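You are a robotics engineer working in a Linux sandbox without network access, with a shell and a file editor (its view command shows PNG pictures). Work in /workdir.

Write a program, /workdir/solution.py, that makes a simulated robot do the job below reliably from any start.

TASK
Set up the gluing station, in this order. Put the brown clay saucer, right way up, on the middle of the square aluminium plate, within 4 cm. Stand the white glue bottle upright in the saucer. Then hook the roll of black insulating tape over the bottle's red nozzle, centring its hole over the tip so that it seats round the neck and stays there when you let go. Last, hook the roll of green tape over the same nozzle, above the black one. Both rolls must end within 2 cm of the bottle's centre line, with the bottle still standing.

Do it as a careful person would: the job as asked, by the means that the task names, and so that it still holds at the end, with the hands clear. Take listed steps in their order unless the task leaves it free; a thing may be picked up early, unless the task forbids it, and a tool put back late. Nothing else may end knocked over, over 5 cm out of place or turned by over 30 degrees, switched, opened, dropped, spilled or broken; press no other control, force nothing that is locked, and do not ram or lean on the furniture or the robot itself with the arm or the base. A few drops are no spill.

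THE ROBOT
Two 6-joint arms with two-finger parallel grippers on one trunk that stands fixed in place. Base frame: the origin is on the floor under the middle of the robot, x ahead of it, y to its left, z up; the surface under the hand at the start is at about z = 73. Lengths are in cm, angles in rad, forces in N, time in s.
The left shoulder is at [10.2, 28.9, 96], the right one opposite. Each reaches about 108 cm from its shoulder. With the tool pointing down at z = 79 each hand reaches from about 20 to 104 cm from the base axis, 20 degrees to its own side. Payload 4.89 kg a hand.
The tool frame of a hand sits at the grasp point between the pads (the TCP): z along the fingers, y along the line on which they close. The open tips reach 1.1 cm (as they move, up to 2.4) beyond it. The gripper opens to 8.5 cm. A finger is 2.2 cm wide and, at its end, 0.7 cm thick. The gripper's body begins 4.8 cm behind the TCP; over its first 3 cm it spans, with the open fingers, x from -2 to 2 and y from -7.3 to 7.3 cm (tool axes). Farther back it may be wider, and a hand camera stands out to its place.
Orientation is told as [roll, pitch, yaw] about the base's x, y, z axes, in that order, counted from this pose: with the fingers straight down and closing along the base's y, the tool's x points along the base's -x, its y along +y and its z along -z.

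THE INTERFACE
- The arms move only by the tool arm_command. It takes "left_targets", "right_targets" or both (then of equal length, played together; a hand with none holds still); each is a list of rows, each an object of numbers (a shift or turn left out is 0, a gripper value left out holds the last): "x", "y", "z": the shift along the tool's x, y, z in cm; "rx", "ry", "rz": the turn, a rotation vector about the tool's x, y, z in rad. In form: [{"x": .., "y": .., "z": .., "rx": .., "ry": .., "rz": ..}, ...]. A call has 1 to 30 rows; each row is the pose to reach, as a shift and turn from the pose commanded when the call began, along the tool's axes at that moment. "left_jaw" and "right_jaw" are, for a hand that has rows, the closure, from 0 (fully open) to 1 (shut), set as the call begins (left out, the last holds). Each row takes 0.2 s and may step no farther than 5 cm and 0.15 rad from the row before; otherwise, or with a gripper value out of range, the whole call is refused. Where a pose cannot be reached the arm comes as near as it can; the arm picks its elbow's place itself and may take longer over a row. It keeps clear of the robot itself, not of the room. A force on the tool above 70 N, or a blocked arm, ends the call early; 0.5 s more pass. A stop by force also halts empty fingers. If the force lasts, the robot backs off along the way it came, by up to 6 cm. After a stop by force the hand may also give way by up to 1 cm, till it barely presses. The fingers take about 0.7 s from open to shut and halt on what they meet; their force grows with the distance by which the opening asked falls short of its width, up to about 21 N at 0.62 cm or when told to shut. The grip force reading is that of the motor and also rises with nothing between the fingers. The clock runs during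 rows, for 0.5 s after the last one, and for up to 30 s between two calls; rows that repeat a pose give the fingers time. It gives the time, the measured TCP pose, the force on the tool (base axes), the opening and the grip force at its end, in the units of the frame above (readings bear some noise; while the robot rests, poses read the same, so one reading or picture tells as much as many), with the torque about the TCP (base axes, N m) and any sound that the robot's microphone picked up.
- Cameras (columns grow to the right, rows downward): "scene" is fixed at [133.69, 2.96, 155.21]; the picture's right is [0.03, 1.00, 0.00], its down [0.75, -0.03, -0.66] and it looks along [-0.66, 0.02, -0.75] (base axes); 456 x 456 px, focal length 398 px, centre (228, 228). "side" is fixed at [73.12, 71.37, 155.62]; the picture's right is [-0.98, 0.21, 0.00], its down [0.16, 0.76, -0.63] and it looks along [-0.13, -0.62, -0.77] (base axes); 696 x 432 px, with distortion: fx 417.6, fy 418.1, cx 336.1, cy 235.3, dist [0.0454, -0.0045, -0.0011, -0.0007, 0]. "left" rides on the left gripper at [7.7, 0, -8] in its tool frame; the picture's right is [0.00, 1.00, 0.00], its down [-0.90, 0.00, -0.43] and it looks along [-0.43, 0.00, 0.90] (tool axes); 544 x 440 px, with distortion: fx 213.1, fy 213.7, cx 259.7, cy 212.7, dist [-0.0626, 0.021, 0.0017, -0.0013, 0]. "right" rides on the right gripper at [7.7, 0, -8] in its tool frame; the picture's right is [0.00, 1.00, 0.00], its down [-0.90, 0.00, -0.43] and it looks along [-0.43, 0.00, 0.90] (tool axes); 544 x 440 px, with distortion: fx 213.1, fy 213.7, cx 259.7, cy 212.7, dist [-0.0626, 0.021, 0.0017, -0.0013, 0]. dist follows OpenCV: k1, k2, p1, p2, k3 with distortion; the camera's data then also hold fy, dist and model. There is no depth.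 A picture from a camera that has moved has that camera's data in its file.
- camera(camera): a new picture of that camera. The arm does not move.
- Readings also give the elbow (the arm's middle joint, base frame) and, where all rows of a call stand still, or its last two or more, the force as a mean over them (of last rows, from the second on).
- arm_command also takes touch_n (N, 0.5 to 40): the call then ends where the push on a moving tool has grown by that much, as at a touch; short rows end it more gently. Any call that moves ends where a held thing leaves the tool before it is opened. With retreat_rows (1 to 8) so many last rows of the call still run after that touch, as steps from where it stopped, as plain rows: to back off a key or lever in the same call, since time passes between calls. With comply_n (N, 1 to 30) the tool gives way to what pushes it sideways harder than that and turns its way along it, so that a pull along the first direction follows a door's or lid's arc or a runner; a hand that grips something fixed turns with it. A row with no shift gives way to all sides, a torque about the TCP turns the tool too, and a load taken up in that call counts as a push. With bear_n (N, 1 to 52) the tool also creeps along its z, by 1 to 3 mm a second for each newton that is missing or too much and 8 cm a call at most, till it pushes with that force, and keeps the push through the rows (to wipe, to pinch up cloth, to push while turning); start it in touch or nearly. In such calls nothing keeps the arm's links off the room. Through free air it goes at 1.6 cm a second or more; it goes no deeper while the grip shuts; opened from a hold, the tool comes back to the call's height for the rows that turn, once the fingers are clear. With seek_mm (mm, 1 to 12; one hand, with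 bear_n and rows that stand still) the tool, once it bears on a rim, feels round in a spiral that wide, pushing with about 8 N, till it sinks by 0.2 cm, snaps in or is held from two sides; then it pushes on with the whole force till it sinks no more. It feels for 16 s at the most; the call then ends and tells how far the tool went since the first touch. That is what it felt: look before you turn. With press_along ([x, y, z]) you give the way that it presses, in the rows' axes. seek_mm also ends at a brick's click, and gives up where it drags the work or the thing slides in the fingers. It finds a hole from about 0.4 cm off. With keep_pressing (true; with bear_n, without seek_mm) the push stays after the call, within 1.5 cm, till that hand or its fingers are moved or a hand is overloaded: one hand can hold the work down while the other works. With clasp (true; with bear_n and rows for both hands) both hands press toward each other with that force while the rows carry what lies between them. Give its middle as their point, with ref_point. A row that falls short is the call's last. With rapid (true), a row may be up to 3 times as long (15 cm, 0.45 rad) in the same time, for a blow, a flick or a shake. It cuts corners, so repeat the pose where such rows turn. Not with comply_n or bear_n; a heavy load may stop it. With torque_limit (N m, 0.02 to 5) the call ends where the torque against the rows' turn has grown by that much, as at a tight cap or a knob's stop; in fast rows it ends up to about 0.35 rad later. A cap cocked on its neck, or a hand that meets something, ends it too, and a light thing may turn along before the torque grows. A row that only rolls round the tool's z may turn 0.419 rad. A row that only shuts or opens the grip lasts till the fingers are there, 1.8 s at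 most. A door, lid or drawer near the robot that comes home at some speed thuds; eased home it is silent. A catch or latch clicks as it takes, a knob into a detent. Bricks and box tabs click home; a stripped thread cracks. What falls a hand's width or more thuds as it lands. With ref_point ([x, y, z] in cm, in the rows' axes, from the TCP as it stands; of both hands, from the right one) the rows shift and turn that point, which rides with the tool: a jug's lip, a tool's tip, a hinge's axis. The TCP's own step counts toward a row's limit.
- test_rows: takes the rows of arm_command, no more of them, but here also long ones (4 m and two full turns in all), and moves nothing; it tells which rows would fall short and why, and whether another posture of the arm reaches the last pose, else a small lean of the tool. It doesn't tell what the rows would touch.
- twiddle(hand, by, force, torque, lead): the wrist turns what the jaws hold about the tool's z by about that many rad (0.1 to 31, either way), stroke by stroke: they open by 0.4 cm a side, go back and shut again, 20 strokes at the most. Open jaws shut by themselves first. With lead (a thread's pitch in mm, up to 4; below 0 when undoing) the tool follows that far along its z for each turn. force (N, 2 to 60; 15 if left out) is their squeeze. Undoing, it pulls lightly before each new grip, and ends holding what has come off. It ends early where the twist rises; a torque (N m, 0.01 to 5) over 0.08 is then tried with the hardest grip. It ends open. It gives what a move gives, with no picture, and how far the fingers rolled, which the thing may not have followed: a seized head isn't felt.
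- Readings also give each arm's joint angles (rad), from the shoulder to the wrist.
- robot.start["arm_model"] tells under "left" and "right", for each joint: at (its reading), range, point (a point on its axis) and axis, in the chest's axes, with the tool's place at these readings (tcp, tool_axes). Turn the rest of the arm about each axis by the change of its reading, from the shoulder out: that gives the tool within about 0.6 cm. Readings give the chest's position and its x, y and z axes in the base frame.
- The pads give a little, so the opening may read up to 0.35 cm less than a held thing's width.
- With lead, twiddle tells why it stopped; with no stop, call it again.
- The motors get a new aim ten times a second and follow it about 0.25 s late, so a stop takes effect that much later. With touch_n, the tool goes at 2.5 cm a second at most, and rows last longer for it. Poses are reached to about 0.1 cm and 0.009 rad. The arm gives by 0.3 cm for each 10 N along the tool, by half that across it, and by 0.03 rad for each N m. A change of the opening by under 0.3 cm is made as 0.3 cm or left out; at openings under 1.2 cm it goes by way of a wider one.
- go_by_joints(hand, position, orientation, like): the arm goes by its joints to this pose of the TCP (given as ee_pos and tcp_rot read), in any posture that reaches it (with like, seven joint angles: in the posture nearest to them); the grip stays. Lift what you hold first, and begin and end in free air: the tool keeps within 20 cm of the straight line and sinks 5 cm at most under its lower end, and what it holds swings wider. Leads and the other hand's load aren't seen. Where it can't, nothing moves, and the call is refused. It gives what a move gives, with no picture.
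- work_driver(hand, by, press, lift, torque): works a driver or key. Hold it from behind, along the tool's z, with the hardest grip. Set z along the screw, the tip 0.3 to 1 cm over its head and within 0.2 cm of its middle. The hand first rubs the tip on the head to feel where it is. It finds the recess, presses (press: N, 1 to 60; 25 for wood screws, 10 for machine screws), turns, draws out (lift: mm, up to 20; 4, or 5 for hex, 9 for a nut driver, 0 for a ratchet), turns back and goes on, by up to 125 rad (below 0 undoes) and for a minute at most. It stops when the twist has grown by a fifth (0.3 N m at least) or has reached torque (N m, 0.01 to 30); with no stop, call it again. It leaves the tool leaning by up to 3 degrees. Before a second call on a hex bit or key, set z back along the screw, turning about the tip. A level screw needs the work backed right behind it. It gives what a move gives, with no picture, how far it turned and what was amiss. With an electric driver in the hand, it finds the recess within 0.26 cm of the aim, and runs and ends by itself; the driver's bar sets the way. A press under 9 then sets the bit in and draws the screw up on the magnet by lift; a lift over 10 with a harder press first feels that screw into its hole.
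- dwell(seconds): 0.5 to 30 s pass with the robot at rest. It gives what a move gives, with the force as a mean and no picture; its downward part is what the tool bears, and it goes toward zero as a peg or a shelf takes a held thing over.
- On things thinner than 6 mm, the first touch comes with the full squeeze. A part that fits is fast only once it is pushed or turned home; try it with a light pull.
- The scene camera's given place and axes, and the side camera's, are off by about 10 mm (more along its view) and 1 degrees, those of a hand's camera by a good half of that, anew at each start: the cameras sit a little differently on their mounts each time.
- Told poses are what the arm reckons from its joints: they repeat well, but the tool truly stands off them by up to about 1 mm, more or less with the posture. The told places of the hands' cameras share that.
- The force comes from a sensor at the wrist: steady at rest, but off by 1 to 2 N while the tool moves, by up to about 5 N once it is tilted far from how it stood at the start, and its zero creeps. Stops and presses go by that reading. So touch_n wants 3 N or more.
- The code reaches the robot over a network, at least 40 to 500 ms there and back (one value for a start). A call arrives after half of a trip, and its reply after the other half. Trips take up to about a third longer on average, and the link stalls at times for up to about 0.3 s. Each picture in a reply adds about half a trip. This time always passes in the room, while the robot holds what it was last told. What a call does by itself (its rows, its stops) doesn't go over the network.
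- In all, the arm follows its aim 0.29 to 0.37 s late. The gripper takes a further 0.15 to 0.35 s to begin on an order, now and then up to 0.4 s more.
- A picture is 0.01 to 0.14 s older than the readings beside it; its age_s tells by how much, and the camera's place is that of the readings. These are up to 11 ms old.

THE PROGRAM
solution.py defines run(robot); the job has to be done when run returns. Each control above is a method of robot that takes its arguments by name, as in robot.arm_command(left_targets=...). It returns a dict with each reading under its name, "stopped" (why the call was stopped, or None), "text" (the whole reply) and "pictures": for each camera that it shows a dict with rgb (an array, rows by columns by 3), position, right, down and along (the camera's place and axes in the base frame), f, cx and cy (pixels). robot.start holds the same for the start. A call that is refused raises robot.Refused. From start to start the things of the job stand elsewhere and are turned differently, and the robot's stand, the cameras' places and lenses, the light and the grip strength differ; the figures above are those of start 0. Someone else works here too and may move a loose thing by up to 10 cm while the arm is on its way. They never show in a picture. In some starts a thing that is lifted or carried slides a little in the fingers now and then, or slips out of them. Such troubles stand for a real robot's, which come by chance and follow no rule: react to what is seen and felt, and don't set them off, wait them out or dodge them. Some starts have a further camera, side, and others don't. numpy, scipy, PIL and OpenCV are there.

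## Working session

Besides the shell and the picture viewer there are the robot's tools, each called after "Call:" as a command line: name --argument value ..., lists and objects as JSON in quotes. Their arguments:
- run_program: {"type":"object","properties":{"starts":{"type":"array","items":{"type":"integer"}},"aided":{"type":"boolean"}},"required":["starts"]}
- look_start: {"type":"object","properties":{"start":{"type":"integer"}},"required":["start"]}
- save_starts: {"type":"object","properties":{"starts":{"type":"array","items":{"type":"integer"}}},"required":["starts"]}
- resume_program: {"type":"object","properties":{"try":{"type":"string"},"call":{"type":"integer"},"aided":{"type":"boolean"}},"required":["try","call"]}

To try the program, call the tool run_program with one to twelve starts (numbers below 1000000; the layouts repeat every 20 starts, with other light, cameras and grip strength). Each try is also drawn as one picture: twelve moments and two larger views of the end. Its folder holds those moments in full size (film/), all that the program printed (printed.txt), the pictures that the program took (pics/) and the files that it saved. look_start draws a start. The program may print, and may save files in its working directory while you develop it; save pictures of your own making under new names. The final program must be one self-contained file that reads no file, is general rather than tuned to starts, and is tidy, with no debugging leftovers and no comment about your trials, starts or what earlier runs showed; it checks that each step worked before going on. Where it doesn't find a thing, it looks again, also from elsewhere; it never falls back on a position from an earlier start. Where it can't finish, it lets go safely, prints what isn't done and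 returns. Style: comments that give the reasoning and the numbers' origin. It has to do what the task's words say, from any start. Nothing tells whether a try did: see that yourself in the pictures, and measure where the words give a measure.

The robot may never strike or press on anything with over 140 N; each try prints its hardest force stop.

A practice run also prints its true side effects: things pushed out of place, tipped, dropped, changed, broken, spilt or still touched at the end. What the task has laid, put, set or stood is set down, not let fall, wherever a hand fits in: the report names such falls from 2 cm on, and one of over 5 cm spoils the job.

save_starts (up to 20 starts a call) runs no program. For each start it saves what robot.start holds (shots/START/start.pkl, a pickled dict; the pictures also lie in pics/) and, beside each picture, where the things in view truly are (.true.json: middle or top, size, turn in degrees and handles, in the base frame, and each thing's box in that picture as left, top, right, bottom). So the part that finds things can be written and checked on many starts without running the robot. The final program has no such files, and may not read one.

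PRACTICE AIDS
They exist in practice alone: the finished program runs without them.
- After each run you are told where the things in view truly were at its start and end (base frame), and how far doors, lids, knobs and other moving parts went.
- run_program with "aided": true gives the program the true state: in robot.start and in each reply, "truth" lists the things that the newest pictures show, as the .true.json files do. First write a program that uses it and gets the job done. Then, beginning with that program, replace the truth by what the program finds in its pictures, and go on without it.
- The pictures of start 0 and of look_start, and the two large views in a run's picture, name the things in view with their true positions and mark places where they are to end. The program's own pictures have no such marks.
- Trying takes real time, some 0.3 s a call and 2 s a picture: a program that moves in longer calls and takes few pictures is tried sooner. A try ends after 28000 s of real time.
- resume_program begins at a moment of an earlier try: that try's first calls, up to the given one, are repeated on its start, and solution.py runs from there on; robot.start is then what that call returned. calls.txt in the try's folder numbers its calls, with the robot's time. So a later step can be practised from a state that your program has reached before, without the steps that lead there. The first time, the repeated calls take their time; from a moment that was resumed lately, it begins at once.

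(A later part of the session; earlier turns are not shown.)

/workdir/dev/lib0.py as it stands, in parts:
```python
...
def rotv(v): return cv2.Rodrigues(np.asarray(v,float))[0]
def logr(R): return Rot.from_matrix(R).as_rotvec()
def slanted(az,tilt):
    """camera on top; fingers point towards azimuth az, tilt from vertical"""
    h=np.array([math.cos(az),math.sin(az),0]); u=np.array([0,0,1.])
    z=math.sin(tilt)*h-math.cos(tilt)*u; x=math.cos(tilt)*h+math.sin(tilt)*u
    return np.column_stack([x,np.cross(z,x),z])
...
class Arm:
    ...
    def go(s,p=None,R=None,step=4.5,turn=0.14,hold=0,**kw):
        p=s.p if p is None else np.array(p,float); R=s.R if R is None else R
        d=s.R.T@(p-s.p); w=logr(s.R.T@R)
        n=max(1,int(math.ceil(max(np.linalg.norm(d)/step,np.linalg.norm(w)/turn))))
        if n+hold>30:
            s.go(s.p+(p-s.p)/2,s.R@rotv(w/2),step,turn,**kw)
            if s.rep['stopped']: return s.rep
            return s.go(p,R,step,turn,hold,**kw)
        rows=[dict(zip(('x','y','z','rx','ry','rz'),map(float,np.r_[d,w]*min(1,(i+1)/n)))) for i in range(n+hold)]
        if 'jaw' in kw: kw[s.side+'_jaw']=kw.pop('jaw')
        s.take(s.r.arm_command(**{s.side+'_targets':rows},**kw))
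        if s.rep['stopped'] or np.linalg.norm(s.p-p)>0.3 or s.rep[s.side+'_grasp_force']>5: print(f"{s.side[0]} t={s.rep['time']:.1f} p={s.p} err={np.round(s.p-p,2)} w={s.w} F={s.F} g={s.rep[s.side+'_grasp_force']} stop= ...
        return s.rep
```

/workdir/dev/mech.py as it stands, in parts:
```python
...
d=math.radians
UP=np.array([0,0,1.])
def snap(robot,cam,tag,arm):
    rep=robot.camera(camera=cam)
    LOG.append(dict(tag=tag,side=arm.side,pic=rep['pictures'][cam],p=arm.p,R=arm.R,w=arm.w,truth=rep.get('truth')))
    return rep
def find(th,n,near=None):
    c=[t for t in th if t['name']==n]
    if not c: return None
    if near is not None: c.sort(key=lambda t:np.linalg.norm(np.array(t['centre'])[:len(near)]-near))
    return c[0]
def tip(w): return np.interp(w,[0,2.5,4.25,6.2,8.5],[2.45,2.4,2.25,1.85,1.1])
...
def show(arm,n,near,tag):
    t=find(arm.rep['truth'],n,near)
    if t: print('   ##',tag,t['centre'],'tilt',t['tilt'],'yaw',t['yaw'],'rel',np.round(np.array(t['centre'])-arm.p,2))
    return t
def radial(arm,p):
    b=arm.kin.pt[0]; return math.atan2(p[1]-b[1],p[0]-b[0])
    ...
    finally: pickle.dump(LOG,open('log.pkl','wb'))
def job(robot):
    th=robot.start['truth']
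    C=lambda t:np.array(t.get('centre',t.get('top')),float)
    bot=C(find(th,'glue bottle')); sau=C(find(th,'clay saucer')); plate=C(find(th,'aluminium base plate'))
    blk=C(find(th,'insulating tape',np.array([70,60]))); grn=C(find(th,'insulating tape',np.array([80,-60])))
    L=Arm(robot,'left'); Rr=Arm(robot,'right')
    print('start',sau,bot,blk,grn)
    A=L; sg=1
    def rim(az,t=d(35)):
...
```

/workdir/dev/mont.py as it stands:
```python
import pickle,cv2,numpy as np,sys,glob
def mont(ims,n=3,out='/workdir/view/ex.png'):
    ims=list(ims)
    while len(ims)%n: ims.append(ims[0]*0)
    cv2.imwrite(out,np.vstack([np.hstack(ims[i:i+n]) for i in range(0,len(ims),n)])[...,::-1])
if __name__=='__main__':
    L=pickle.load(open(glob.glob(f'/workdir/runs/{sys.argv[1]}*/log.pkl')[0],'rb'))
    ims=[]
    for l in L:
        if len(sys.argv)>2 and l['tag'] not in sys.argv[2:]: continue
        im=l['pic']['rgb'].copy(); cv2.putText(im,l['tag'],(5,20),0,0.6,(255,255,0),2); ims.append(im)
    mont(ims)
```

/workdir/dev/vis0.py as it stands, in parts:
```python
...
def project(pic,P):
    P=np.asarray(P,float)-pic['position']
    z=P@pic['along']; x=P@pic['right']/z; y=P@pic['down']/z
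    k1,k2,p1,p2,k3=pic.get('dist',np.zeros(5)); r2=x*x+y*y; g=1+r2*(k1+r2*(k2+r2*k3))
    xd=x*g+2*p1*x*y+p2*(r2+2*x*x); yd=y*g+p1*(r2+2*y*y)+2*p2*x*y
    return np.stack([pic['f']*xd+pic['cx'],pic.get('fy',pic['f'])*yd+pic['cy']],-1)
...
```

```bash
cd /workdir; for s in 2 5 6 8 10 18; do echo "=== $s"; grep -n -B3 -A2 -E "stop=stopped.*(left the|slip|leave|gone|no longer)" runs/004_start$s/out.txt | cut -c1-230 | sed 's/stopped in row/row/'; done; grep -h -o "stop=stopped.*" runs/004*/out.txt | sed 's/row [0-9]*//' | sort | uniq -c; grep -h -i sound runs/004*/out.txt | head
```

```text
=== 2
=== 5
12-   ## pre [97.4, 44.4, 81.7] tilt 0 yaw 8.0 rel [ -0.12   0.   -18.23]
13-l t=34.6 p=[96.57 44.67 87.9 ] err=[-0.01  0.   -0.01] w=2.92 F=[-0.3  1.3  0.8] g=35.0 stop=None
14-   ## grip [97.4, 44.4, 81.8] tilt 0 yaw 8.0 rel [ 0.83 -0.27 -6.1 ]
15:l t=36.7 p=[96.53 44.65 93.45] err=[-0.04 -0.02  0.05] w=0.88 F=[-0.6  1.1  1. ] g=0.1 stop=row 6 (left hand): the held thing left the tool; the commanded pose is now the measured one
16-   ## lift [97.5, 44.4, 81.7] tilt 0 yaw 8.0 rel [  0.97  -0.25 -11.75]
17-l t=42.0 p=[93.45  1.03 93.38] err=[-0.01 -0.01 -0.04] w=0.0 F=[-0.6  0.3  0.2] g=21.5 stop=None
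--
41-r t=102.1 p=[ 99.77 -35.91  96.35] err=[-0.1   0.04 -0.01] w=6.0 F=[-0.9  0.6 -1.6] g=34.1 stop=None
42-   ## lift [100.2, -35.7, 94.3] tilt 1 yaw 69.0 rel [ 0.43  0.21 -2.05]
43-r t=107.1 p=[98.68  4.13 96.1 ] err=[ 0.16  0.11 -0.12] w=6.0 F=[-1.6  0.3 -1. ] g=33.4 stop=None
44:r t=108.1 p=[98.66  4.62 96.06] err=[ 1.380e+00 -3.934e+01 -3.000e-02] w=0.0 F=[-1.3  0.4  0. ] g=1.8 stop=row 1 (right hand): the held thing left the tool; the commanded pose is now the measured one
45-   ## over [115.1, -12.7, 76.2] tilt 82 yaw 145.0 rel [ 16.44 -17.32 -19.86]
46-   ## bottle [97.5, 44.4, 81.7] tilt 0 yaw 8.0 rel [ -1.16  39.78 -14.36]
=== 6
=== 8
38-   ## pre [73.8, -20.5, 73.9] tilt 0 yaw -2.0 rel [-0.04 -0.05 -8.05]
39-r t=93.0 p=[ 73.37 -20.79  75.41] err=[-0.01 -0.01 -0.02] w=6.12 F=[-0.9  0.9  0.1] g=40.3 stop=None
40-   ## grip [73.8, -20.5, 73.9] tilt 0 yaw -2.0 rel [ 0.43  0.29 -1.51]
41:r t=94.9 p=[ 73.4  -20.81  87.87] err=[ 0.03 -0.02 -8.54] w=2.96 F=[-0.7  0.8 -1.4] g=1.7 stop=row 7 (right hand): the held thing left the tool; the commanded pose is now the measured one
42-   ## lift [73.8, -20.5, 73.9] tilt 0 yaw -10.0 rel [  0.4    0.31 -13.97]
43-r t=98.4 p=[83.8   0.19 96.11] err=[ 0.03 -0.04  0.02] w=0.0 F=[-0.9  0.9 -0.7] g=32.4 stop=None
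=== 10
40-   ## grip [89.4, -23.5, 73.9] tilt 0 yaw -160.0 rel [ 0.39  0.21 -1.45]
41-r t=129.1 p=[ 88.99 -23.71  96.39] err=[-0.02  0.    0.04] w=6.05 F=[-2.9  2.9 -2.8] g=25.6 stop=None
42-   ## lift [89.4, -23.5, 95.0] tilt 0 yaw -160.0 rel [ 0.41  0.21 -1.39]
43:r t=131.9 p=[ 90.46 -15.    96.29] err=[ -3.51 -20.03   0.2 ] w=0.92 F=[-3.4  2.5 -2.2] g=0.0 stop=row 5 (right hand): the held thing left the tool; the commanded pose is now the measured one
44-   ## over [90.6, -18.6, 76.1] tilt 90 yaw -151.0 rel [  0.14  -3.6  -20.19]
45-   ## bottle [94.3, 5.4, 83.5] tilt 0 yaw -174.0 rel [  3.84  20.4  -12.79]
=== 18
12-   ## pre [80.6, 33.7, 81.7] tilt 0 yaw 121.0 rel [ -0.03   0.06 -18.39]
13-l t=37.5 p=[79.78 34.08 87.9 ] err=[ 0.    0.01 -0.01] w=2.92 F=[-1.5 -0.4 -0.2] g=24.3 stop=None
14-   ## grip [80.6, 33.7, 81.8] tilt 0 yaw 121.0 rel [ 0.82 -0.38 -6.1 ]
15:l t=39.8 p=[79.8  34.07 93.29] err=[ 0.02 -0.01 -0.11] w=0.72 F=[-2.5 -0.2 -4.2] g=24.2 stop=row 6 (left hand): the held thing left the tool; the commanded pose is now the measured one
16-   ## lift [80.5, 33.3, 82.2] tilt 3 yaw 126.0 rel [  0.7   -0.77 -11.09]
17:l t=43.3 p=[84.97 11.71 93.37] err=[-3.64 15.63 -0.05] w=0.0 F=[-2.1  0.1 -1.9] g=19.7 stop=row 12 (left hand): the held thing left the tool; the commanded pose is now the measured one
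18-   ## over [84.8, 17.3, 81.8] tilt 1 yaw 118.0 rel [ -0.17   5.59 -11.57]
19-l t=48.0 p=[88.64 -3.89 91.23] err=[0.03 0.03 0.01] w=0.0 F=[-1.6  0.7 -1.6] g=19.5 stop=None
--
24-l t=65.6 p=[80.91 13.48 75.83] err=[ 0.02 -0.1   0.44] w=8.56 F=[-2.9 -1.1  7.4] g=0.0 stop=None
25-l t=68.1 p=[81.01 14.6  75.91] err=[0.1  1.12 0.08] w=4.0 F=[-3.5 24.   8.3] g=23.6 stop=None
26-   ## grip [77.9, 16.0, 73.9] tilt 0 yaw 99.0 rel [-3.11  1.4  -2.01]
27:l t=70.7 p=[81.07 13.63 89.62] err=[ 0.06 -0.97 -7.29] w=0.0 F=[-2.1  0.4 -1.7] g=18.8 stop=row 8 (left hand): the held thing left the tool; the commanded pose is now the measured one
28-   ## lift [73.3, 19.7, 73.9] tilt 0 yaw 105.0 rel [ -7.77   6.07 -15.72]
29-l t=72.9 p=[84.49 17.71 96.07] err=[-0.02  0.01 -0.02] w=0.0 F=[-1.7 -0.3 -1.6] g=18.8 stop=None
     15 stop=stopped in  (left hand): the force on the tool changed by as much as was asked; the commanded pose now lies on the row's line, as far along as the tool got
      4 stop=stopped in  (left hand): the held thing left the tool; the commanded pose is now the measured one
      4 stop=stopped in  (right hand): the force on the tool changed by as much as was asked; the commanded pose now lies on the row's line, as far along as the tool got
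      3 stop=stopped in  (right hand): the held thing left the tool; the commanded pose is now the measured one
```

```bash
cd /workdir; for s in 2 6; do head -9 runs/004_start$s/out.txt | cut -c1-150; done; echo; sed -n 14,26p runs/004_start18/out.txt | cut -c1-150; echo;  for s in 2 3 5 6 8 10 14 18; do echo "== $s"; grep -E "## (grip|lift|over|mid)" runs/004_start$s/out.txt | sed -E 's/.*## (\w+) .*tilt ([0-9]+).*rel (.*)/\1 t\2 \3/' | tr -s ' ' | tr '\n' '|'; echo; grep -o "g=[0-9.]*" runs/004_start$s/out.txt | head -1; done; tail -5 runs/004_start5/calls.txt | cut -c1-250
```

```text
start [52.8  0.2 74.2] [75.  23.9 81.7] [52.  34.8 73.9] [ 71.8 -38.   73.9]
   ## pre [54.1, 0.1, 74.3] tilt 0 yaw 88.0 rel [ 8.97 -6.9  -6.01]
l t=11.0 p=[48.53  5.01 76.26] err=[-0.01  0.    0.  ] w=0.0 F=[-0.7  0.3 -0.2] g=26.4 stop=None
   ## grip [58.2, -0.3, 74.2] tilt 0 yaw 91.0 rel [ 9.67 -5.31 -2.06]
l t=12.5 p=[48.59  5.03 80.22] err=[ 0.06  0.02 -0.04] w=0.0 F=[-0.2  0.2 -0.4] g=26.0 stop=None
   ## lift [58.2, -0.3, 74.2] tilt 0 yaw 91.0 rel [ 9.61 -5.33 -6.02]
l t=16.3 p=[78.28  4.81 79.94] err=[-0.01 -0.14 -0.08] w=0.0 F=[-0.6 -0.3 -0.7] g=26.0 stop=None
   ## over [58.2, -0.3, 74.2] tilt 0 yaw 91.0 rel [-20.08  -5.11  -5.74]
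l t=20.3 p=[78.26  5.   76.9 ] err=[-0.03  0.05 -0.02] w=0.0 F=[-0.7 -0.3  0. ] g=26.2 stop=None
start [62.6 -5.  74.2] [59.5 37.6 81.7] [76.4 40.4 73.9] [ 83.  -37.3  73.9]
   ## pre [61.6, -3.5, 74.2] tilt 0 yaw 3.0 rel [ 6.82 -5.04 -6.17]
l t=10.2 p=[55.88  1.26 76.37] err=[-0.04  0.05  0.15] w=2.22 F=[ 0.8 -0.5  3. ] g=0.1 stop=stopped in row 7 (left hand): the force on the tool change
l t=12.4 p=[55.88  1.26 76.38] err=[0.   0.   0.01] w=0.0 F=[ 0.  -0.7  1.6] g=19.6 stop=None
   ## grip [58.8, 0.9, 74.2] tilt 0 yaw 5.0 rel [ 2.92 -0.36 -2.18]
l t=14.3 p=[55.85  1.26 80.35] err=[-0.03  0.   -0.03] w=0.0 F=[ 0.9 -0.5  0.3] g=20.0 stop=None
   ## lift [58.8, 0.9, 74.2] tilt 0 yaw 5.0 rel [ 2.95 -0.36 -6.15]
l t=17.9 p=[78.54  0.2  80.05] err=[ 0.02 -0.02  0.03] w=0.0 F=[-0.6 -0.5  0.7] g=20.2 stop=None
   ## over [58.8, 0.9, 74.2] tilt 0 yaw 5.0 rel [-19.74   0.7   -5.85]

   ## grip [80.6, 33.7, 81.8] tilt 0 yaw 121.0 rel [ 0.82 -0.38 -6.1 ]
l t=39.8 p=[79.8  34.07 93.29] err=[ 0.02 -0.01 -0.11] w=0.72 F=[-2.5 -0.2 -4.2] g=24.2 stop=stopped in row 6 (left hand): the held thing left the too
   ## lift [80.5, 33.3, 82.2] tilt 3 yaw 126.0 rel [  0.7   -0.77 -11.09]
l t=43.3 p=[84.97 11.71 93.37] err=[-3.64 15.63 -0.05] w=0.0 F=[-2.1  0.1 -1.9] g=19.7 stop=stopped in row 12 (left hand): the held thing left the too
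   ## over [84.8, 17.3, 81.8] tilt 1 yaw 118.0 rel [ -0.17   5.59 -11.57]
l t=48.0 p=[88.64 -3.89 91.23] err=[0.03 0.03 0.01] w=0.0 F=[-1.6  0.7 -1.6] g=19.5 stop=None
l t=51.7 p=[88.64 -3.93 89.2 ] err=[ 0.03 -0.01 -0.02] w=0.0 F=[-1.4  0.  -0.8] g=19.6 stop=None
   ## down [84.9, 17.4, 81.7] tilt 0 yaw 118.0 rel [-3.74 21.33 -7.5 ]
   ## placed [84.9, 17.4, 81.7] tilt 0 yaw 118.0 rel [ -3.65  21.31 -14.5 ]
   ## pre [81.3, 13.3, 73.9] tilt 0 yaw 64.0 rel [-0.91 -8.55 -8.11]
l t=65.6 p=[80.91 13.48 75.83] err=[ 0.02 -0.1   0.44] w=8.56 F=[-2.9 -1.1  7.4] g=0.0 stop=None
l t=68.1 p=[81.01 14.6  75.91] err=[0.1  1.12 0.08] w=4.0 F=[-3.5 24.   8.3] g=23.6 stop=None
   ## grip [77.9, 16.0, 73.9] tilt 0 yaw 99.0 rel [-3.11  1.4  -2.01]

== 2
grip t0 [ 9.67 -5.31 -2.06]|lift t0 [ 9.61 -5.33 -6.02]|over t0 [-20.08 -5.11 -5.74]|grip t0 [ 0.73 -0.49 -6.1 ]|lift t0 [ 0.73 -0.52 -6.16]|over t0 [ 0.45 -0.68 -6.19]|grip t0 [ 0.46 -0.26 -1.34]|lift t0 [ 0.46 -0.29 -1.4 ]|over t1 [ 0.3 -0.48 -1.39]|mid t1 [ 0.29 -0.44 -1.39]|grip t0 [ 0.51 0.22 -1.4 ]|lift t0 [ 0.49 0.21 -1.45]|over t0 [ 0.3 0.49 -1.39]|mid t0 [ 0.3 0.47 -1.45]|
g=26.4
== 3
grip t0 [ 6.38 -3.41 -2.04]|lift t0 [ 6.43 -3.42 -2.04]|over t1 [ 6.13 -3.97 -2.1 ]|grip t0 [ 0.72 -0.37 -6.15]|lift t0 [ 0.74 -0.36 -6.21]|over t0 [ 0.57 -0.53 -6.24]|grip t0 [ 0.44 -0.21 -1.47]|lift t0 [ 0.52 -0.21 -1.43]|over t0 [ 0.44 -0.31 -1.44]|mid t0 [ 0.43 -0.31 -1.47]|grip t0 [ 0.43 0.21 -1.41]|lift t0 [ 0.44 0.22 -1.47]|over t1 [ 0.35 0.36 -1.45]|mid t1 [ 0.27 0.39 -1.43]|
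g=34.2
== 5
grip t0 [ 6.18 -3.82 -2.09]|lift t0 [ 6.22 -3.84 -2.1 ]|over t0 [ 5.99 -4.19 -2. ]|grip t0 [ 0.83 -0.27 -6.1 ]|lift t0 [ 0.97 -0.25 -11.75]|over t0 [ 4.05 43.37 -11.68]|grip t0 [ 0.41 -0.26 -1.52]|lift t1 [ 0.46 -0.26 -1.45]|over t1 [ 0.5 -0.18 -1.51]|mid t1 [ 0.56 -0.17 -1.52]|grip t0 [ 0.43 0.25 -1.36]|lift t1 [ 0.43 0.21 -2.05]|over t82 [ 16.44 -17.32 -19.86]|
g=34.9
== 6
grip t0 [ 2.92 -0.36 -2.18]|lift t0 [ 2.95 -0.36 -6.15]|over t0 [-19.74 0.7 -5.85]|grip t0 [ 0.77 -0.42 -6.12]|lift t0 [ 0.77 -0.36 -6.2 ]|over t1 [ 0.46 -0.71 -6.16]|grip t0 [ 0.43 -0.25 -1.37]|lift t0 [ 0.52 -0.24 -1.4 ]|over t0 [ 0.26 -0.5 -1.41]|mid t0 [ 0.21 -0.42 -1.38]|grip t0 [ 0.51 0.28 -1.38]|lift t0 [ 0.48 0.17 -1.49]|over t0 [ 0.23 0.46 -1.39]|mid t0 [ 0.26 0.46 -1.44]|
g=0.1
== 8
grip t1 [ 6.07 -4.04 -1.92]|lift t1 [ 6.03 -3.96 -1.88]|over t1 [ 5.79 -4.4 -1.92]|grip t0 [ 0.72 -0.53 -6.09]|lift t0 [ 0.7 -0.54 -6.16]|over t0 [ 0.63 -0.68 -6.11]|grip t0 [ 0.4 -0.29 -1.33]|lift t1 [ 0.48 -0.26 -1.52]|over t0 [ 0.38 -0.35 -1.53]|mid t1 [ 0.37 -0.29 -1.48]|grip t0 [ 0.43 0.29 -1.51]|lift t0 [ 0.4 0.31 -13.97]|over t1 [ 0.3 0.41 -8.31]|
g=38.8
== 10
grip t0 [ 6.43 -3.57 -1.97]|lift t0 [ 6.41 -3.5 -2.07]|over t0 [ 6.21 -3.84 -1.97]|grip t0 [ 0.89 -0.23 -6.1 ]|lift t0 [ 0.87 -0.2 -6.17]|over t1 [ 0.69 -0.64 -6.12]|grip t0 [ 0.47 -0.17 -1.42]|lift t0 [ 0.53 -0.16 -1.44]|over t0 [ 0.42 -0.41 -1.53]|mid t0 [ 0.44 -0.33 -1.47]|grip t0 [ 0.39 0.21 -1.45]|lift t0 [ 0.41 0.21 -1.39]|over t90 [ 0.14 -3.6 -20.19]|
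g=25.7
== 14
grip t0 [ 6.25 -3.74 -1.94]|lift t0 [ 6.29 -3.75 -2. ]|over t0 [ 5.98 -4.22 -1.98]|grip t0 [ 0.83 -0.48 -6.07]|lift t0 [ 0.83 -0.53 -6.1 ]|over t0 [ 0.67 -0.71 -6.11]|grip t0 [ 0.47 -0.19 -1.35]|lift t0 [ 0.48 -0.11 -1.36]|over t0 [ 0.34 -0.36 -1.44]|mid t0 [ 0.31 -0.34 -1.36]|grip t0 [ 0.44 0.22 -1.44]|lift t0 [ 0.51 0.22 -1.52]|over t0 [ 0.31 0.43 -1.46]|mid t0 [ 0.36 0.44 -1.48]|
g=39.0
== 18
grip t0 [ 5.89 -4.26 -1.95]|lift t3 [ 6.03 -4.19 -2.3 ]|over t3 [ 5.76 -4.62 -2.14]|grip t0 [ 0.82 -0.38 -6.1 ]|lift t3 [ 0.7 -0.77 -11.09]|over t1 [ -0.17 5.59 -11.57]|grip t0 [-3.11 1.4 -2.01]|lift t0 [ -7.77 6.07 -15.72]|over t0 [-11.19 1.99 -22.17]|grip t0 [ 0.42 0.24 -1.44]|lift t0 [ 0.43 0.29 -1.52]|over t0 [ 0.27 0.44 -1.52]|mid t0 [ 0.3 0.43 -1.53]|
g=23.7
66 107.1 s arm_command
67 108.1 s arm_command
68 108.2 s camera
69 109.8 s arm_command
70 109.8 s camera
```

View /workdir/runs/004_start18/film.png

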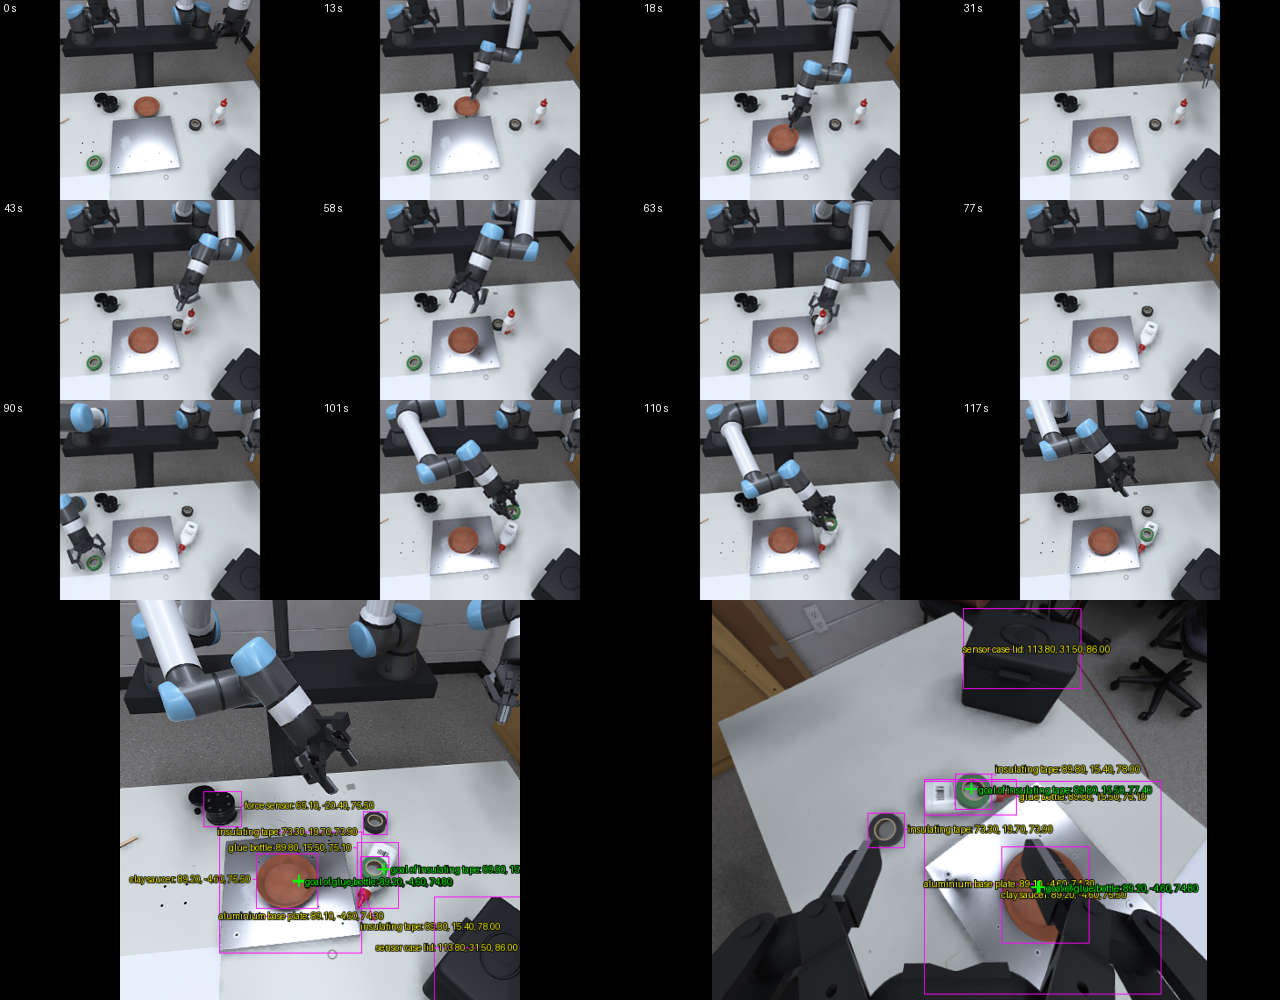

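```bash
cd /workdir; python3 - <<'E'
s=open('dev/mech.py').read()
i=s.index("def job(robot):")
s=s[:i]+'''
def carry(A,name,p,R=None,n=6,step=1.0):
    p0=A.p.copy(); R0=A.R.copy(); R=R0 if R is None else R; w=logr(R0.T@R)
    for k in range(1,n+1):
        A.go(p0+(p-p0)*k/n,R0@rotv(w*k/n),step=step)
        t=find(A.rep['truth'],name,A.p)
        print(f"   ## {name[:5]} t={A.rep['time']:.1f} z={A.p[2]:.1f} rel={np.round(np.array(t['centre'])-A.p,1)} tilt={t['tilt']} w={A.w} g={A.rep[A.side+'_grasp_force']} {(A.rep['stopped'] or '')[:60]}")
        if A.rep['stopped']: print(A.rep['text'][-300:]); return False
    return True
def job(robot):
    th=robot.start['truth']
    C=lambda t:np.array(t.get('centre',t.get('top')),float)
    B=find(th,'glue bottle'); bot=C(B)
    blk=C(find(th,'insulating tape',np.array([70,60]))); grn=C(find(th,'insulating tape',np.array([80,-60])))
    L=Arm(robot,'left'); Rr=Arm(robot,'right'); A=L
    A.go(R=slanted(d(-100),0))
    az=radial(A,bot)-d(20)
    # a deep hold: cap at the heel of the pads
    R=slanted(az,d(50)); A.go(np.r_[bot[:2],100],R); A.go(np.r_[bot[:2],94],hold=10); snap(robot,A.side,'bot_pre',A); bot=C(show(A,'glue bottle',None,'pre'))
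    p=np.r_[bot[:2],85.8]-R[:,2]*0.5
    A.go(p,step=1.5); A.go(jaw=1,hold=3); show(A,'glue bottle',None,'grip'); snap(robot,A.side,'bot_grip',A); p=A.p.copy()
    ok=carry(A,'glue bottle',p+UP*5.5,n=2) and carry(A,'glue bottle',p+UP*5.5+[-15,0,0],n=3,step=2) and carry(A,'glue bottle',p+UP*5.5,n=3,step=2)
    if ok: A.go(p,step=0.5,touch_n=3.5)
    A.go(jaw=0,hold=3); A.go(np.r_[A.p[:2],100]); A.go([70,45,105],slanted(d(-25),d(44))); show(A,'glue bottle',None,'end')
    A=Rr; A.go(R=slanted(d(100),0)); rol=grn
    R=slanted(radial(A,rol)+d(20),d(44)); off=lambda R:-R[:,2]*tip(6.2)+R[:,0]*1.1
    for k in range(2):
        A.go(np.r_[A.p[:2],100],jaw=0); A.go(np.r_[rol[:2],100],R); A.go(np.r_[rol[:2],80],hold=10); snap(robot,A.side,'pre',A); t=show(A,'insulating tape',rol,'pre'); rol=C(t)
        if t['tilt']>10: break
        p=np.r_[rol[:2],73.15]+off(R)
        A.go(p,step=1); A.go(jaw=1,hold=3); show(A,'insulating tape',A.p,'grip'); snap(robot,A.side,'grip',A)
        ok=carry(A,'insulating tape',p+UP*20,n=5,step=2) and carry(A,'insulating tape',p+UP*20+[0,15,0],n=3,step=2) and carry(A,'insulating tape',p+UP*20,n=3,step=2)
        if ok: A.go(p+UP*2); A.go(p,step=0.3,touch_n=3.5)
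        A.go(jaw=0,hold=10); rol=C(show(A,'insulating tape',A.p,'end'))
        if rol[2]<70: break
'''
open('dev/mech2.py','w').write(s)
E
cat dev/lib0.py dev/mech2.py | sed "s/ or s.rep\[s.side+'_grasp_force'\]>5//" > solution.py
```

```text
(no output)
```

Call:
run_program --starts '[5,8,18]' --aided true

```text
start 5: the program ran to its end; ended at 80 s after 45 calls; force stops 0; side effects: spare insulating tape tipped; picture: runs/005_start5/film.png
truly, at the start (base frame, cm): clay saucer middle [72.9, 1.2, 74.2], turned -161.0 degrees; aluminium base plate top [94.1, 0.4, 74.3], turned 0.0 degrees; glue bottle middle [97.4, 44.4, 81.7], turned 8.0 degrees; plant saucer top [72.9, 1.2, 73.5], turned -161.0 degrees; insulating tape middle [72.4, 29.4, 73.9], turned 144.0 degrees; insulating tape middle [100.3, -35.7, 73.9], turned 68.0 degrees; adapter flange middle [64.1, -21.6, 74.0], turned 0.0 degrees; force sensor middle [70.1, -15.4, 75.5], turned 10.0 degrees; thumb nut middle [68.9, -22.6, 73.5], turned 0.0 degrees
truly, at the end (base frame, cm): clay saucer middle [72.9, 1.2, 74.2], turned -161.0 degrees; aluminium base plate top [94.1, 0.4, 74.3], turned 0.0 degrees; glue bottle middle [97.5, 44.4, 81.7], turned 8.0 degrees; plant saucer top [72.9, 1.2, 73.5], turned -161.0 degrees; insulating tape middle [72.4, 29.4, 73.9], turned 144.0 degrees; insulating tape middle [97.8, -28.6, 76.1], turned 24.0 degrees; sheet of paper middle [117.2, -28.3, 73.0], its own corners [[106.2, -42.1, 73.0], [127.8, -42.4, 73.0], [128.2, -14.5, 73.0], [106.6, -14.2, 73.0]], 100% lying open; sheet of paper middle [118.4, -27.9, 73.1], its own corners [[108.5, -42.5, 73.1], [130.0, -41.2, 73.0], [128.3, -13.3, 73.1], [106.8, -14.6, 73.0]],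 100% lying open; short wooden stick middle [77.5, -39.7, 73.3], turned to 0.0 degrees (shut 0.0, open 100.0); short wooden stick middle [80.8, -44.8, 73.3], turned to 0.0 degrees (shut 0.0, open 100.0); short wooden stick middle [84.0, -49.8, 73.3], turned -57.0 degrees; short wooden stick middle [87.3, -54.8, 73.3], turned to -0.0 degrees (shut 0.0, open 100.0); thumb nut middle [68.9, -22.6, 73.5], turned 0.0 degrees; force sensor middle [70.1, -15.4, 75.5], turned 10.0 degrees; short wooden stick middle [90.5, -59.9, 73.3], turned to -0.0 degrees (shut 0.0, open 100.0); adapter flange middle [64.1, -21.6, 74.0], turned 0.0 degrees
truly, parts that move: sensor case lid turns from 0 (shut) to 105 (open) degrees: -0 at the start, -0 to -0 on the way, -0 at the end; short wooden stick turns from 0 (shut) to 100 (open) degrees: 0 at the start, 0 to 0 on the way, 0 at the end; short wooden stick turns from 0 (shut) to 100 (open) degrees: 0 at the start, 0 to 0 on the way, 0 at the end; short wooden stick turns from 0 (shut) to 100 (open) degrees: -0 at the start, -0 to -0 on the way, -0 at the end; long wooden stick turns from 0 (shut) to 100 (open) degrees: -0 at the start, -0 to -0 on the way, -0 at the end; short wooden stick turns from 0 (shut) to 100 (open) degrees: -0 at the start, -0 to -0 on the way, -0 at the end; long wooden stick turns from 0 (shut) to 100 (open) degrees: -0 at the start, -0 to -0 on the way, -0 at the end; vice jaw slides from 0 (shut) to 36 (open) mm: 5.9 at the start, 5.9 to 5.9 on the way, 5.9 at the end

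start 8: the program ran to its end; ended at 89 s after 56 calls; force stops 0; side effects: none; picture: runs/005_start8/film.png
truly, at the start (base frame, cm): clay saucer middle [58.3, 5.6, 74.2], turned 105.0 degrees; aluminium base plate top [84.1, 0.4, 74.3], turned 0.0 degrees; glue bottle middle [74.2, 23.1, 81.7], turned -160.0 degrees; plant saucer top [58.3, 5.6, 73.5], turned 105.0 degrees; insulating tape middle [58.4, 33.6, 73.9], turned -178.0 degrees; insulating tape middle [73.8, -20.5, 73.9], turned -2.0 degrees; force sensor middle [60.1, -15.4, 75.5], turned 10.0 degrees; adapter flange middle [54.1, -21.6, 74.0], turned 0.0 degrees; thumb nut middle [58.9, -22.6, 73.5], turned 0.0 degrees
truly, at the end (base frame, cm): clay saucer middle [58.3, 5.6, 74.2], turned 105.0 degrees; aluminium base plate top [84.1, 0.4, 74.3], turned 0.0 degrees; glue bottle middle [73.4, 23.0, 81.7], turned -176.0 degrees; plant saucer top [58.3, 5.6, 73.5], turned 105.0 degrees; insulating tape middle [58.4, 33.6, 73.9], turned -178.0 degrees; insulating tape middle [75.3, -13.6, 75.2], turned -10.0 degrees; force sensor middle [60.1, -15.4, 75.5], turned 10.0 degrees; thumb nut middle [58.9, -22.6, 73.5], turned 0.0 degrees; adapter flange middle [54.1, -21.6, 74.0], turned 0.0 degrees; short wooden stick middle [67.5, -39.7, 73.3], turned to 0.0 degrees (shut 0.0, open 100.0); sheet of paper middle [107.2, -28.3, 73.0], its own corners [[96.2, -42.1, 73.0], [117.8, -42.4, 73.0], [118.2, -14.5, 73.0], [96.6, -14.2, 73.0]], 100% lying open; sheet of paper middle [108.4, -27.9, 73.1], its own corners [[98.5, -42.5, 73.1], [120.0, -41.2, 73.0], [118.3, -13.3, 73.1], [96.8, -14.6, 73.0]], 100% lying open; sensor case lid middle [108.8, 36.5, 86.0], turned to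 -0.0 degrees (shut 0.0, open 105.0)
truly, parts that move: sensor case lid turns from 0 (shut) to 105 (open) degrees: -0 at the start, -0 to -0 on the way, -0 at the end; short wooden stick turns from 0 (shut) to 100 (open) degrees: 0 at the start, 0 to 0 on the way, 0 at the end; short wooden stick turns from 0 (shut) to 100 (open) degrees: 0 at the start, 0 to 0 on the way, 0 at the end; short wooden stick turns from 0 (shut) to 100 (open) degrees: 0 at the start, 0 to 0 on the way, 0 at the end; short wooden stick turns from 0 (shut) to 100 (open) degrees: -0 at the start, -0 to -0 on the way, -0 at the end; short wooden stick turns from 0 (shut) to 100 (open) degrees: -0 at the start, -0 to -0 on the way, -0 at the end

start 18: the program ran to its end; ended at 105 s after 59 calls; force stops 0; side effects: none; picture: runs/005_start18/film.png
truly, at the start (base frame, cm): clay saucer middle [68.2, -1.6, 74.2], turned -115.0 degrees; aluminium base plate top [89.1, -4.6, 74.3], turned 0.0 degrees; glue bottle middle [80.6, 33.7, 81.7], turned 121.0 degrees; plant saucer top [68.2, -1.6, 73.5], turned -115.0 degrees; insulating tape middle [82.1, 21.8, 73.9], turned 111.0 degrees; insulating tape middle [96.8, -26.2, 73.9], turned -14.0 degrees; force sensor middle [65.1, -20.4, 75.5], turned 10.0 degrees; adapter flange middle [59.1, -26.6, 74.0], turned 0.0 degrees; thumb nut middle [63.9, -27.6, 73.5], turned 0.0 degrees
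truly, at the end (base frame, cm): clay saucer middle [68.2, -1.6, 74.2], turned -115.0 degrees; aluminium base plate top [89.1, -4.6, 74.3], turned 0.0 degrees; glue bottle middle [65.8, 33.8, 81.7], turned 121.0 degrees; plant saucer top [68.2, -1.6, 73.5], turned -115.0 degrees; insulating tape middle [82.1, 21.8, 73.9], turned 111.0 degrees; insulating tape middle [96.6, -26.4, 73.9], turned -16.0 degrees; sheet of paper middle [112.2, -33.3, 73.0], its own corners [[101.2, -47.1, 73.0], [122.8, -47.4, 73.0], [123.2, -19.5, 73.0], [101.6, -19.2, 73.0]], 100% lying open; sheet of paper middle [113.4, -32.9, 73.1], its own corners [[103.5, -47.5, 73.1], [125.0, -46.2, 73.0], [123.3, -18.3, 73.1], [101.8, -19.6, 73.0]], 100% lying open; short wooden stick middle [72.5, -44.7, 73.3], turned to 0.0 degrees (shut 0.0, open 100.0); short wooden stick middle [75.8, -49.8, 73.3], turned to 0.0 degrees (shut 0.0, open 100.0); force sensor middle [65.1, -20.4, 75.5], turned 10.0 degrees; thumb nut middle [63.9, -27.6, 73.5], turned 0.0 degrees; short wooden stick middle [79.0, -54.8, 73.3], turned -57.0 degrees; short wooden stick middle [82.3, -59.8, 73.3], turned to -0.0 degrees (shut 0.0, open 100.0); adapter flange middle [59.1, -26.6, 74.0], turned 0.0 degrees; short wooden stick middle [85.5, -64.9, 73.3], turned to -0.0 degrees (shut 0.0, open 100.0)
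truly, parts that move: sensor case lid turns from 0 (shut) to 105 (open) degrees: -0 at the start, -0 to -0 on the way, -0 at the end; short wooden stick turns from 0 (shut) to 100 (open) degrees: 0 at the start, 0 to 0 on the way, 0 at the end; short wooden stick turns from 0 (shut) to 100 (open) degrees: 0 at the start, 0 to 0 on the way, 0 at the end; short wooden stick turns from 0 (shut) to 100 (open) degrees: 0 at the start, 0 to 0 on the way, 0 at the end; short wooden stick turns from 0 (shut) to 100 (open) degrees: -0 at the start, -0 to -0 on the way, -0 at the end; short wooden stick turns from 0 (shut) to 100 (open) degrees: -0 at the start, -0 to -0 on the way, -0 at the end
```

```bash
cd /workdir; for s in 5 8 18; do echo "=== $s"; grep -E "##|ound" runs/005_start$s/out.txt | tr -s ' ' | sed 's/stopped in row/row/; s/tilt=/T/' | cut -c1-110; done
```

```text
=== 5
 ## pre [97.4, 44.4, 81.7] tilt 0 yaw 8.0 rel [ -0.05 0.05 -12.29]
 ## grip [97.4, 44.3, 81.8] tilt 1 yaw 8.0 rel [ 0.38 -0.27 -4.34]
 ## glue t=15.1 z=88.8 rel=[ 0.3 -0.3 -4.4] T1 w=3.72 g=34.6 
 ## glue t=16.6 z=91.7 rel=[ 0.4 -0.2 -4.4] T1 w=3.72 g=34.6 
 ## glue t=17.9 z=91.7 rel=[ 0.4 -0.2 -4.4] T0 w=3.72 g=35.1 
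 ## glue t=19.3 z=91.7 rel=[ 0.4 -0.2 -4.4] T0 w=3.72 g=35.2 
 ## glue t=20.7 z=91.7 rel=[ 0.4 -0.2 -4.4] T0 w=3.72 g=35.0 
 ## glue t=22.0 z=91.7 rel=[ 0.4 -0.2 -4.4] T0 w=3.72 g=35.2 
 ## glue t=23.4 z=91.6 rel=[ 0.4 -0.2 -4.4] T0 w=3.72 g=35.5 
 ## glue t=24.8 z=91.6 rel=[ 0.4 -0.3 -4.4] T0 w=3.72 g=35.2 
 ## end [97.5, 44.4, 81.7] tilt 0 yaw 8.0 rel [ 27.49 -0.63 -23.31]
 ## pre [98.1, -28.4, 73.9] tilt 0 yaw 70.0 rel [-2.3 7.26 -6.13]
 ## grip [98.6, -28.1, 76.0] tilt 90 yaw 24.0 rel [0.94 0.45 0.5 ]
 ## insul t=51.4 z=79.2 rel=[0.9 0.5 0.5] T90 w=1.88 g=34.6 
 ## insul t=52.8 z=83.4 rel=[1. 0.4 0.6] T90 w=1.88 g=34.4 
 ## insul t=54.0 z=87.3 rel=[0.8 0.5 0. ] T90 w=1.88 g=34.0 
 ## insul t=55.4 z=91.4 rel=[0.9 0.4 0. ] T90 w=1.88 g=35.0 
 ## insul t=56.6 z=95.2 rel=[0.8 0.4 0.1] T90 w=1.88 g=34.7 
 ## insul t=58.0 z=95.2 rel=[0.8 0.5 0.1] T90 w=1.88 g=34.5 
 ## insul t=59.3 z=95.2 rel=[0.8 0.4 0. ] T90 w=1.88 g=34.9 
 ## insul t=60.7 z=95.3 rel=[0.9 0.4 0. ] T90 w=1.88 g=34.8 
 ## insul t=62.0 z=95.2 rel=[0.8 0.4 0.1] T90 w=1.88 g=34.9 
 ## insul t=63.4 z=95.3 rel=[0.8 0.4 0. ] T90 w=1.88 g=34.6 
 ## insul t=64.8 z=95.2 rel=[0.8 0.4 0. ] T90 w=1.88 g=34.7 
 ## end [97.8, -28.6, 76.1] tilt 90 yaw 24.0 rel [0.14 0.02 0.12]
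 ## pre [97.8, -28.6, 76.1] tilt 90 yaw 24.0 rel [-0.15 -0.01 -3.88]
=== 8
 ## pre [74.2, 23.1, 81.7] tilt 0 yaw -160.0 rel [ -0.07 -0.04 -12.29]
 ## grip [73.9, 23.1, 81.8] tilt 1 yaw -169.0 rel [-0.02 -0.16 -4.8 ]
 ## glue t=15.4 z=88.8 rel=[-0.4 0. -5.1] T2 w=2.92 g=39.3 
 ## glue t=16.9 z=92.1 rel=[-0.3 -0.1 -5.2] T3 w=2.92 g=39.5 
 ## glue t=18.1 z=92.2 rel=[-0.3 -0. -5.2] T3 w=2.92 g=39.7 
 ## glue t=19.5 z=92.1 rel=[-0.3 -0.1 -5.2] T3 w=2.92 g=39.9 
 ## glue t=20.8 z=92.1 rel=[-0.3 -0. -5.1] T3 w=2.92 g=39.6 
 ## glue t=22.0 z=92.1 rel=[-0.4 0. -5.2] T3 w=2.92 g=39.3 
 ## glue t=23.3 z=92.2 rel=[-0.3 -0. -5.2] T3 w=2.92 g=39.3 
 ## glue t=24.5 z=92.0 rel=[-0.3 -0. -5.1] T3 w=2.92 g=39.2 
 ## end [73.4, 23.0, 81.7] tilt 0 yaw -176.0 rel [ 3.5 -22.06 -23.24]
 ## pre [73.8, -20.5, 73.9] tilt 0 yaw -2.0 rel [-0.16 -0.02 -6.04]
 ## grip [73.8, -20.5, 74.0] tilt 0 yaw -2.0 rel [ 0.38 0.3 -1.29]
 ## insul t=48.1 z=79.2 rel=[ 0.4 0.3 -1.3] T0 w=6.12 g=40.4 
 ## insul t=49.4 z=83.3 rel=[ 0.4 0.3 -1.3] T1 w=6.04 g=38.7 
 ## insul t=50.4 z=87.2 rel=[ 0.4 0.3 -1.3] T1 w=6.04 g=38.1 
 ## insul t=51.7 z=91.2 rel=[ 0.4 0.3 -1.3] T1 w=6.04 g=38.7 
 ## insul t=52.9 z=95.3 rel=[ 0.5 0.3 -1.4] T1 w=6.04 g=38.1 
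 ## insul t=54.2 z=95.2 rel=[ 0.4 0.3 -1.3] T1 w=6.04 g=38.8 
 ## insul t=55.6 z=95.3 rel=[ 1.8 -2.9 -20.1] T0 w=0.0 g=10.7 row 3 (right hand): the held thing left the tool
 ## end [75.1, -13.8, 75.2] tilt 0 yaw -16.0 rel [ 1.73 -2.93 -20.12]
 ## pre [75.1, -13.8, 75.2] tilt 0 yaw -16.0 rel [-0.09 -0.02 -4.83]
 ## grip [75.0, -13.5, 75.3] tilt 0 yaw -13.0 rel [ 0.6 0.46 -1.03]
 ## insul t=70.0 z=79.0 rel=[ 0.6 0.5 -1.1] T1 w=6.12 g=40.4 
 ## insul t=71.2 z=83.9 rel=[ 0.6 0.5 -1.1] T0 w=6.12 g=40.5 
 ## insul t=72.3 z=87.7 rel=[ 0.6 0.5 -1.1] T0 w=6.08 g=38.3 
 ## insul t=73.3 z=91.4 rel=[ 0.6 0.5 -1.1] T0 w=6.08 g=38.7 
 ## insul t=74.5 z=95.3 rel=[ 0.6 0.6 -1.1] T1 w=6.08 g=38.4 
 ## insul t=75.7 z=95.2 rel=[ 0.7 0.5 -1. ] T0 w=6.08 g=38.7 
 ## insul t=77.0 z=95.2 rel=[ 0.6 0.5 -1. ] T0 w=6.08 g=38.1 
 ## insul t=78.2 z=95.3 rel=[ 0.6 0.6 -1.1] T0 w=6.08 g=38.4 
 ## insul t=79.5 z=95.3 rel=[ 0.7 0.6 -1.1] T1 w=6.08 g=38.1 
 ## insul t=80.8 z=95.2 rel=[ 0.6 0.6 -1. ] T1 w=6.08 g=38.6 
 ## insul t=82.0 z=95.3 rel=[ 0.6 0.6 -1.1] T0 w=6.08 g=38.5 
 ## end [75.3, -13.6, 75.2] tilt 0 yaw -10.0 rel [ 0.59 0.54 -1.15]
=== 18
 ## pre [80.6, 33.7, 81.7] tilt 0 yaw 121.0 rel [ 0.02 0.03 -12.27]
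 ## grip [80.7, 33.8, 81.8] tilt 1 yaw 121.0 rel [ 0.45 -0.05 -4.35]
 ## glue t=16.2 z=88.8 rel=[ 0.4 -0. -4.4] T0 w=3.84 g=24.0 
 ## glue t=17.8 z=91.7 rel=[ 0.5 -0.1 -4.4] T0 w=3.84 g=23.7 
 ## glue t=19.3 z=91.7 rel=[ 0.5 -0.1 -4.4] T0 w=3.84 g=23.6 
 ## glue t=20.8 z=91.7 rel=[ 0.5 -0.1 -4.4] T0 w=3.84 g=23.7 
 ## glue t=22.3 z=91.7 rel=[ 0.6 -0.1 -10. ] T0 w=3.76 g=0.0 
 ## glue t=24.0 z=91.6 rel=[-5. -1.2 -9.7] T8 w=0.0 g=18.8 row 3 (left hand): the held thing left the tool; 
 ## end [65.8, 33.8, 81.7] tilt 0 yaw 121.0 rel [ -4.2 -11.22 -23.35]
 ## pre [96.8, -26.2, 73.9] tilt 0 yaw -14.0 rel [-0.11 -0.17 -6.18]
 ## grip [96.8, -26.2, 73.9] tilt 0 yaw -14.0 rel [ 0.42 0.23 -1.34]
 ## insul t=47.0 z=79.2 rel=[ 0.4 0.2 -1.3] T0 w=6.0 g=23.9 
 ## insul t=48.5 z=83.3 rel=[ 0.4 0.3 -1.3] T0 w=6.0 g=23.6 
 ## insul t=49.8 z=87.3 rel=[ 0.4 0.3 -1.3] T1 w=6.0 g=24.3 
 ## insul t=51.1 z=91.2 rel=[ 0.4 0.2 -1.2] T0 w=6.0 g=23.5 
 ## insul t=52.4 z=95.2 rel=[ 0.4 0.3 -1.3] T0 w=6.0 g=23.9 
 ## insul t=53.9 z=95.2 rel=[ 0.4 0.2 -1.2] T0 w=6.0 g=23.9 
 ## insul t=55.4 z=95.3 rel=[ 0.4 0.2 -1.3] T0 w=6.0 g=23.6 
 ## insul t=56.9 z=95.2 rel=[ 0.4 0.3 -1.3] T0 w=6.0 g=23.6 
 ## insul t=58.4 z=95.2 rel=[ 0.4 0.3 -1.2] T0 w=6.0 g=24.0 
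 ## insul t=59.9 z=95.2 rel=[ 0.5 0.3 -1.3] T0 w=6.0 g=23.7 
 ## insul t=61.4 z=95.2 rel=[ 0.5 0.2 -1.2] T0 w=6.0 g=23.7 
 ## end [96.8, -26.2, 73.9] tilt 0 yaw -14.0 rel [ 0.45 0.28 -1.34]
 ## pre [96.8, -26.2, 73.9] tilt 0 yaw -14.0 rel [-0.04 -0.03 -6.14]
 ## grip [96.7, -26.2, 74.0] tilt 0 yaw -15.0 rel [ 0.37 0.2 -1.26]
 ## insul t=82.9 z=79.2 rel=[ 0.4 0.3 -2.6] T9 w=6.0 g=22.9 
 ## insul t=84.4 z=83.3 rel=[ 0.5 0.3 -2.6] T9 w=6.0 g=23.0 
 ## insul t=85.7 z=87.3 rel=[ 0.5 0.2 -2.6] T9 w=6.0 g=23.0 
 ## insul t=87.0 z=91.2 rel=[ 0.4 0.2 -2.5] T10 w=6.0 g=23.2 
 ## insul t=88.5 z=95.3 rel=[ 0.5 0.2 -2.6] T10 w=6.0 g=23.2 
 ## insul t=90.0 z=95.2 rel=[ 0.5 0.3 -2.6] T10 w=6.0 g=22.8 
 ## insul t=91.5 z=95.3 rel=[ 0.5 0.2 -2.6] T10 w=6.0 g=22.7 
 ## insul t=93.0 z=95.2 rel=[ 0.5 0.3 -2.6] T9 w=6.0 g=23.1 
 ## insul t=94.5 z=95.2 rel=[ 0.5 0.2 -2.5] T9 w=6.0 g=23.2 
 ## insul t=96.0 z=95.2 rel=[ 0.5 0.2 -2.6] T9 w=6.0 g=23.0 
 ## insul t=97.5 z=95.3 rel=[ 0.4 0.3 -2.6] T9 w=6.0 g=23.2 
 ## end [96.6, -26.4, 73.9] tilt 0 yaw -16.0 rel [ 0.19 0.06 -3.03]
```

```bash
cd /workdir; python3 - <<'E'
import sys,glob; sys.path.insert(0,'dev')
from vis0 import *
from mont import mont
ims=[]
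for r,tag in (('003_start13','blk_pre'),('003_start13','grn_pre'),('004_start5','blk_pre'),('004_start14','grn_pre'),('004_start3','bot_pre'),('004_start10','grn_pre')):
    l=[l for l in pickle.load(open(f'runs/{r}/log.pkl','rb')) if l['tag']==tag][0]
    pic=l['pic']; S=3; x0,y0=90,215
    im=cv2.resize(pic['rgb'][y0:y0+150,x0:x0+340],None,fx=S,fy=S,interpolation=cv2.INTER_CUBIC)
    im=(255*(im/255.)**0.6).astype(np.uint8)
    for s in (-1,1):
        C=np.array([[x,s*(l['w']/2+y),z] for x in(-1.1,1.1) for y in (0,.7) for z in (-2.65,1.1)])
        uv=(project(pic,C@l['R'].T+l['p'])-[x0,y0])*S
        for i in range(8):
            for b in (1,2,4):
                if not i&b: cv2.line(im,tuple(uv[i].astype(int)),tuple(uv[i|b].astype(int)),(255,0,0),1)
    ims.append(im); print(r,l['side'],pic['f'],pic['cx'],pic['cy'],pic['dist'],np.round(l['R'].T@(pic['position']-l['p']),2),np.round(l['R'].T@pic['along'],3))
mont(ims,2)
E
```

```text
003_start13 left 213.1 259.7 212.7 [-0.0626  0.021   0.0017 -0.0013  0.    ] [ 7.66 -0.07 -8.05] [-0.43   0.     0.903]
003_start13 right 213.1 259.7 212.7 [-0.0626  0.021   0.0017 -0.0013  0.    ] [ 7.65  0.08 -8.03] [-0.429  0.001  0.903]
004_start5 left 213.1 259.7 212.7 [-0.0626  0.021   0.0017 -0.0013  0.    ] [ 7.78  0.06 -7.99] [-0.43   0.     0.903]
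004_start14 right 213.1 259.7 212.7 [-0.0626  0.021   0.0017 -0.0013  0.    ] [ 7.7   0.09 -7.95] [-0.431  0.     0.902]
004_start3 left 213.1 259.7 212.7 [-0.0626  0.021   0.0017 -0.0013  0.    ] [ 7.69  0.09 -8.07] [-0.43  -0.001  0.903]
004_start10 right 213.1 259.7 212.7 [-0.0626  0.021   0.0017 -0.0013  0.    ] [ 7.66 -0.1  -8.01] [-0.432  0.001  0.902]
```

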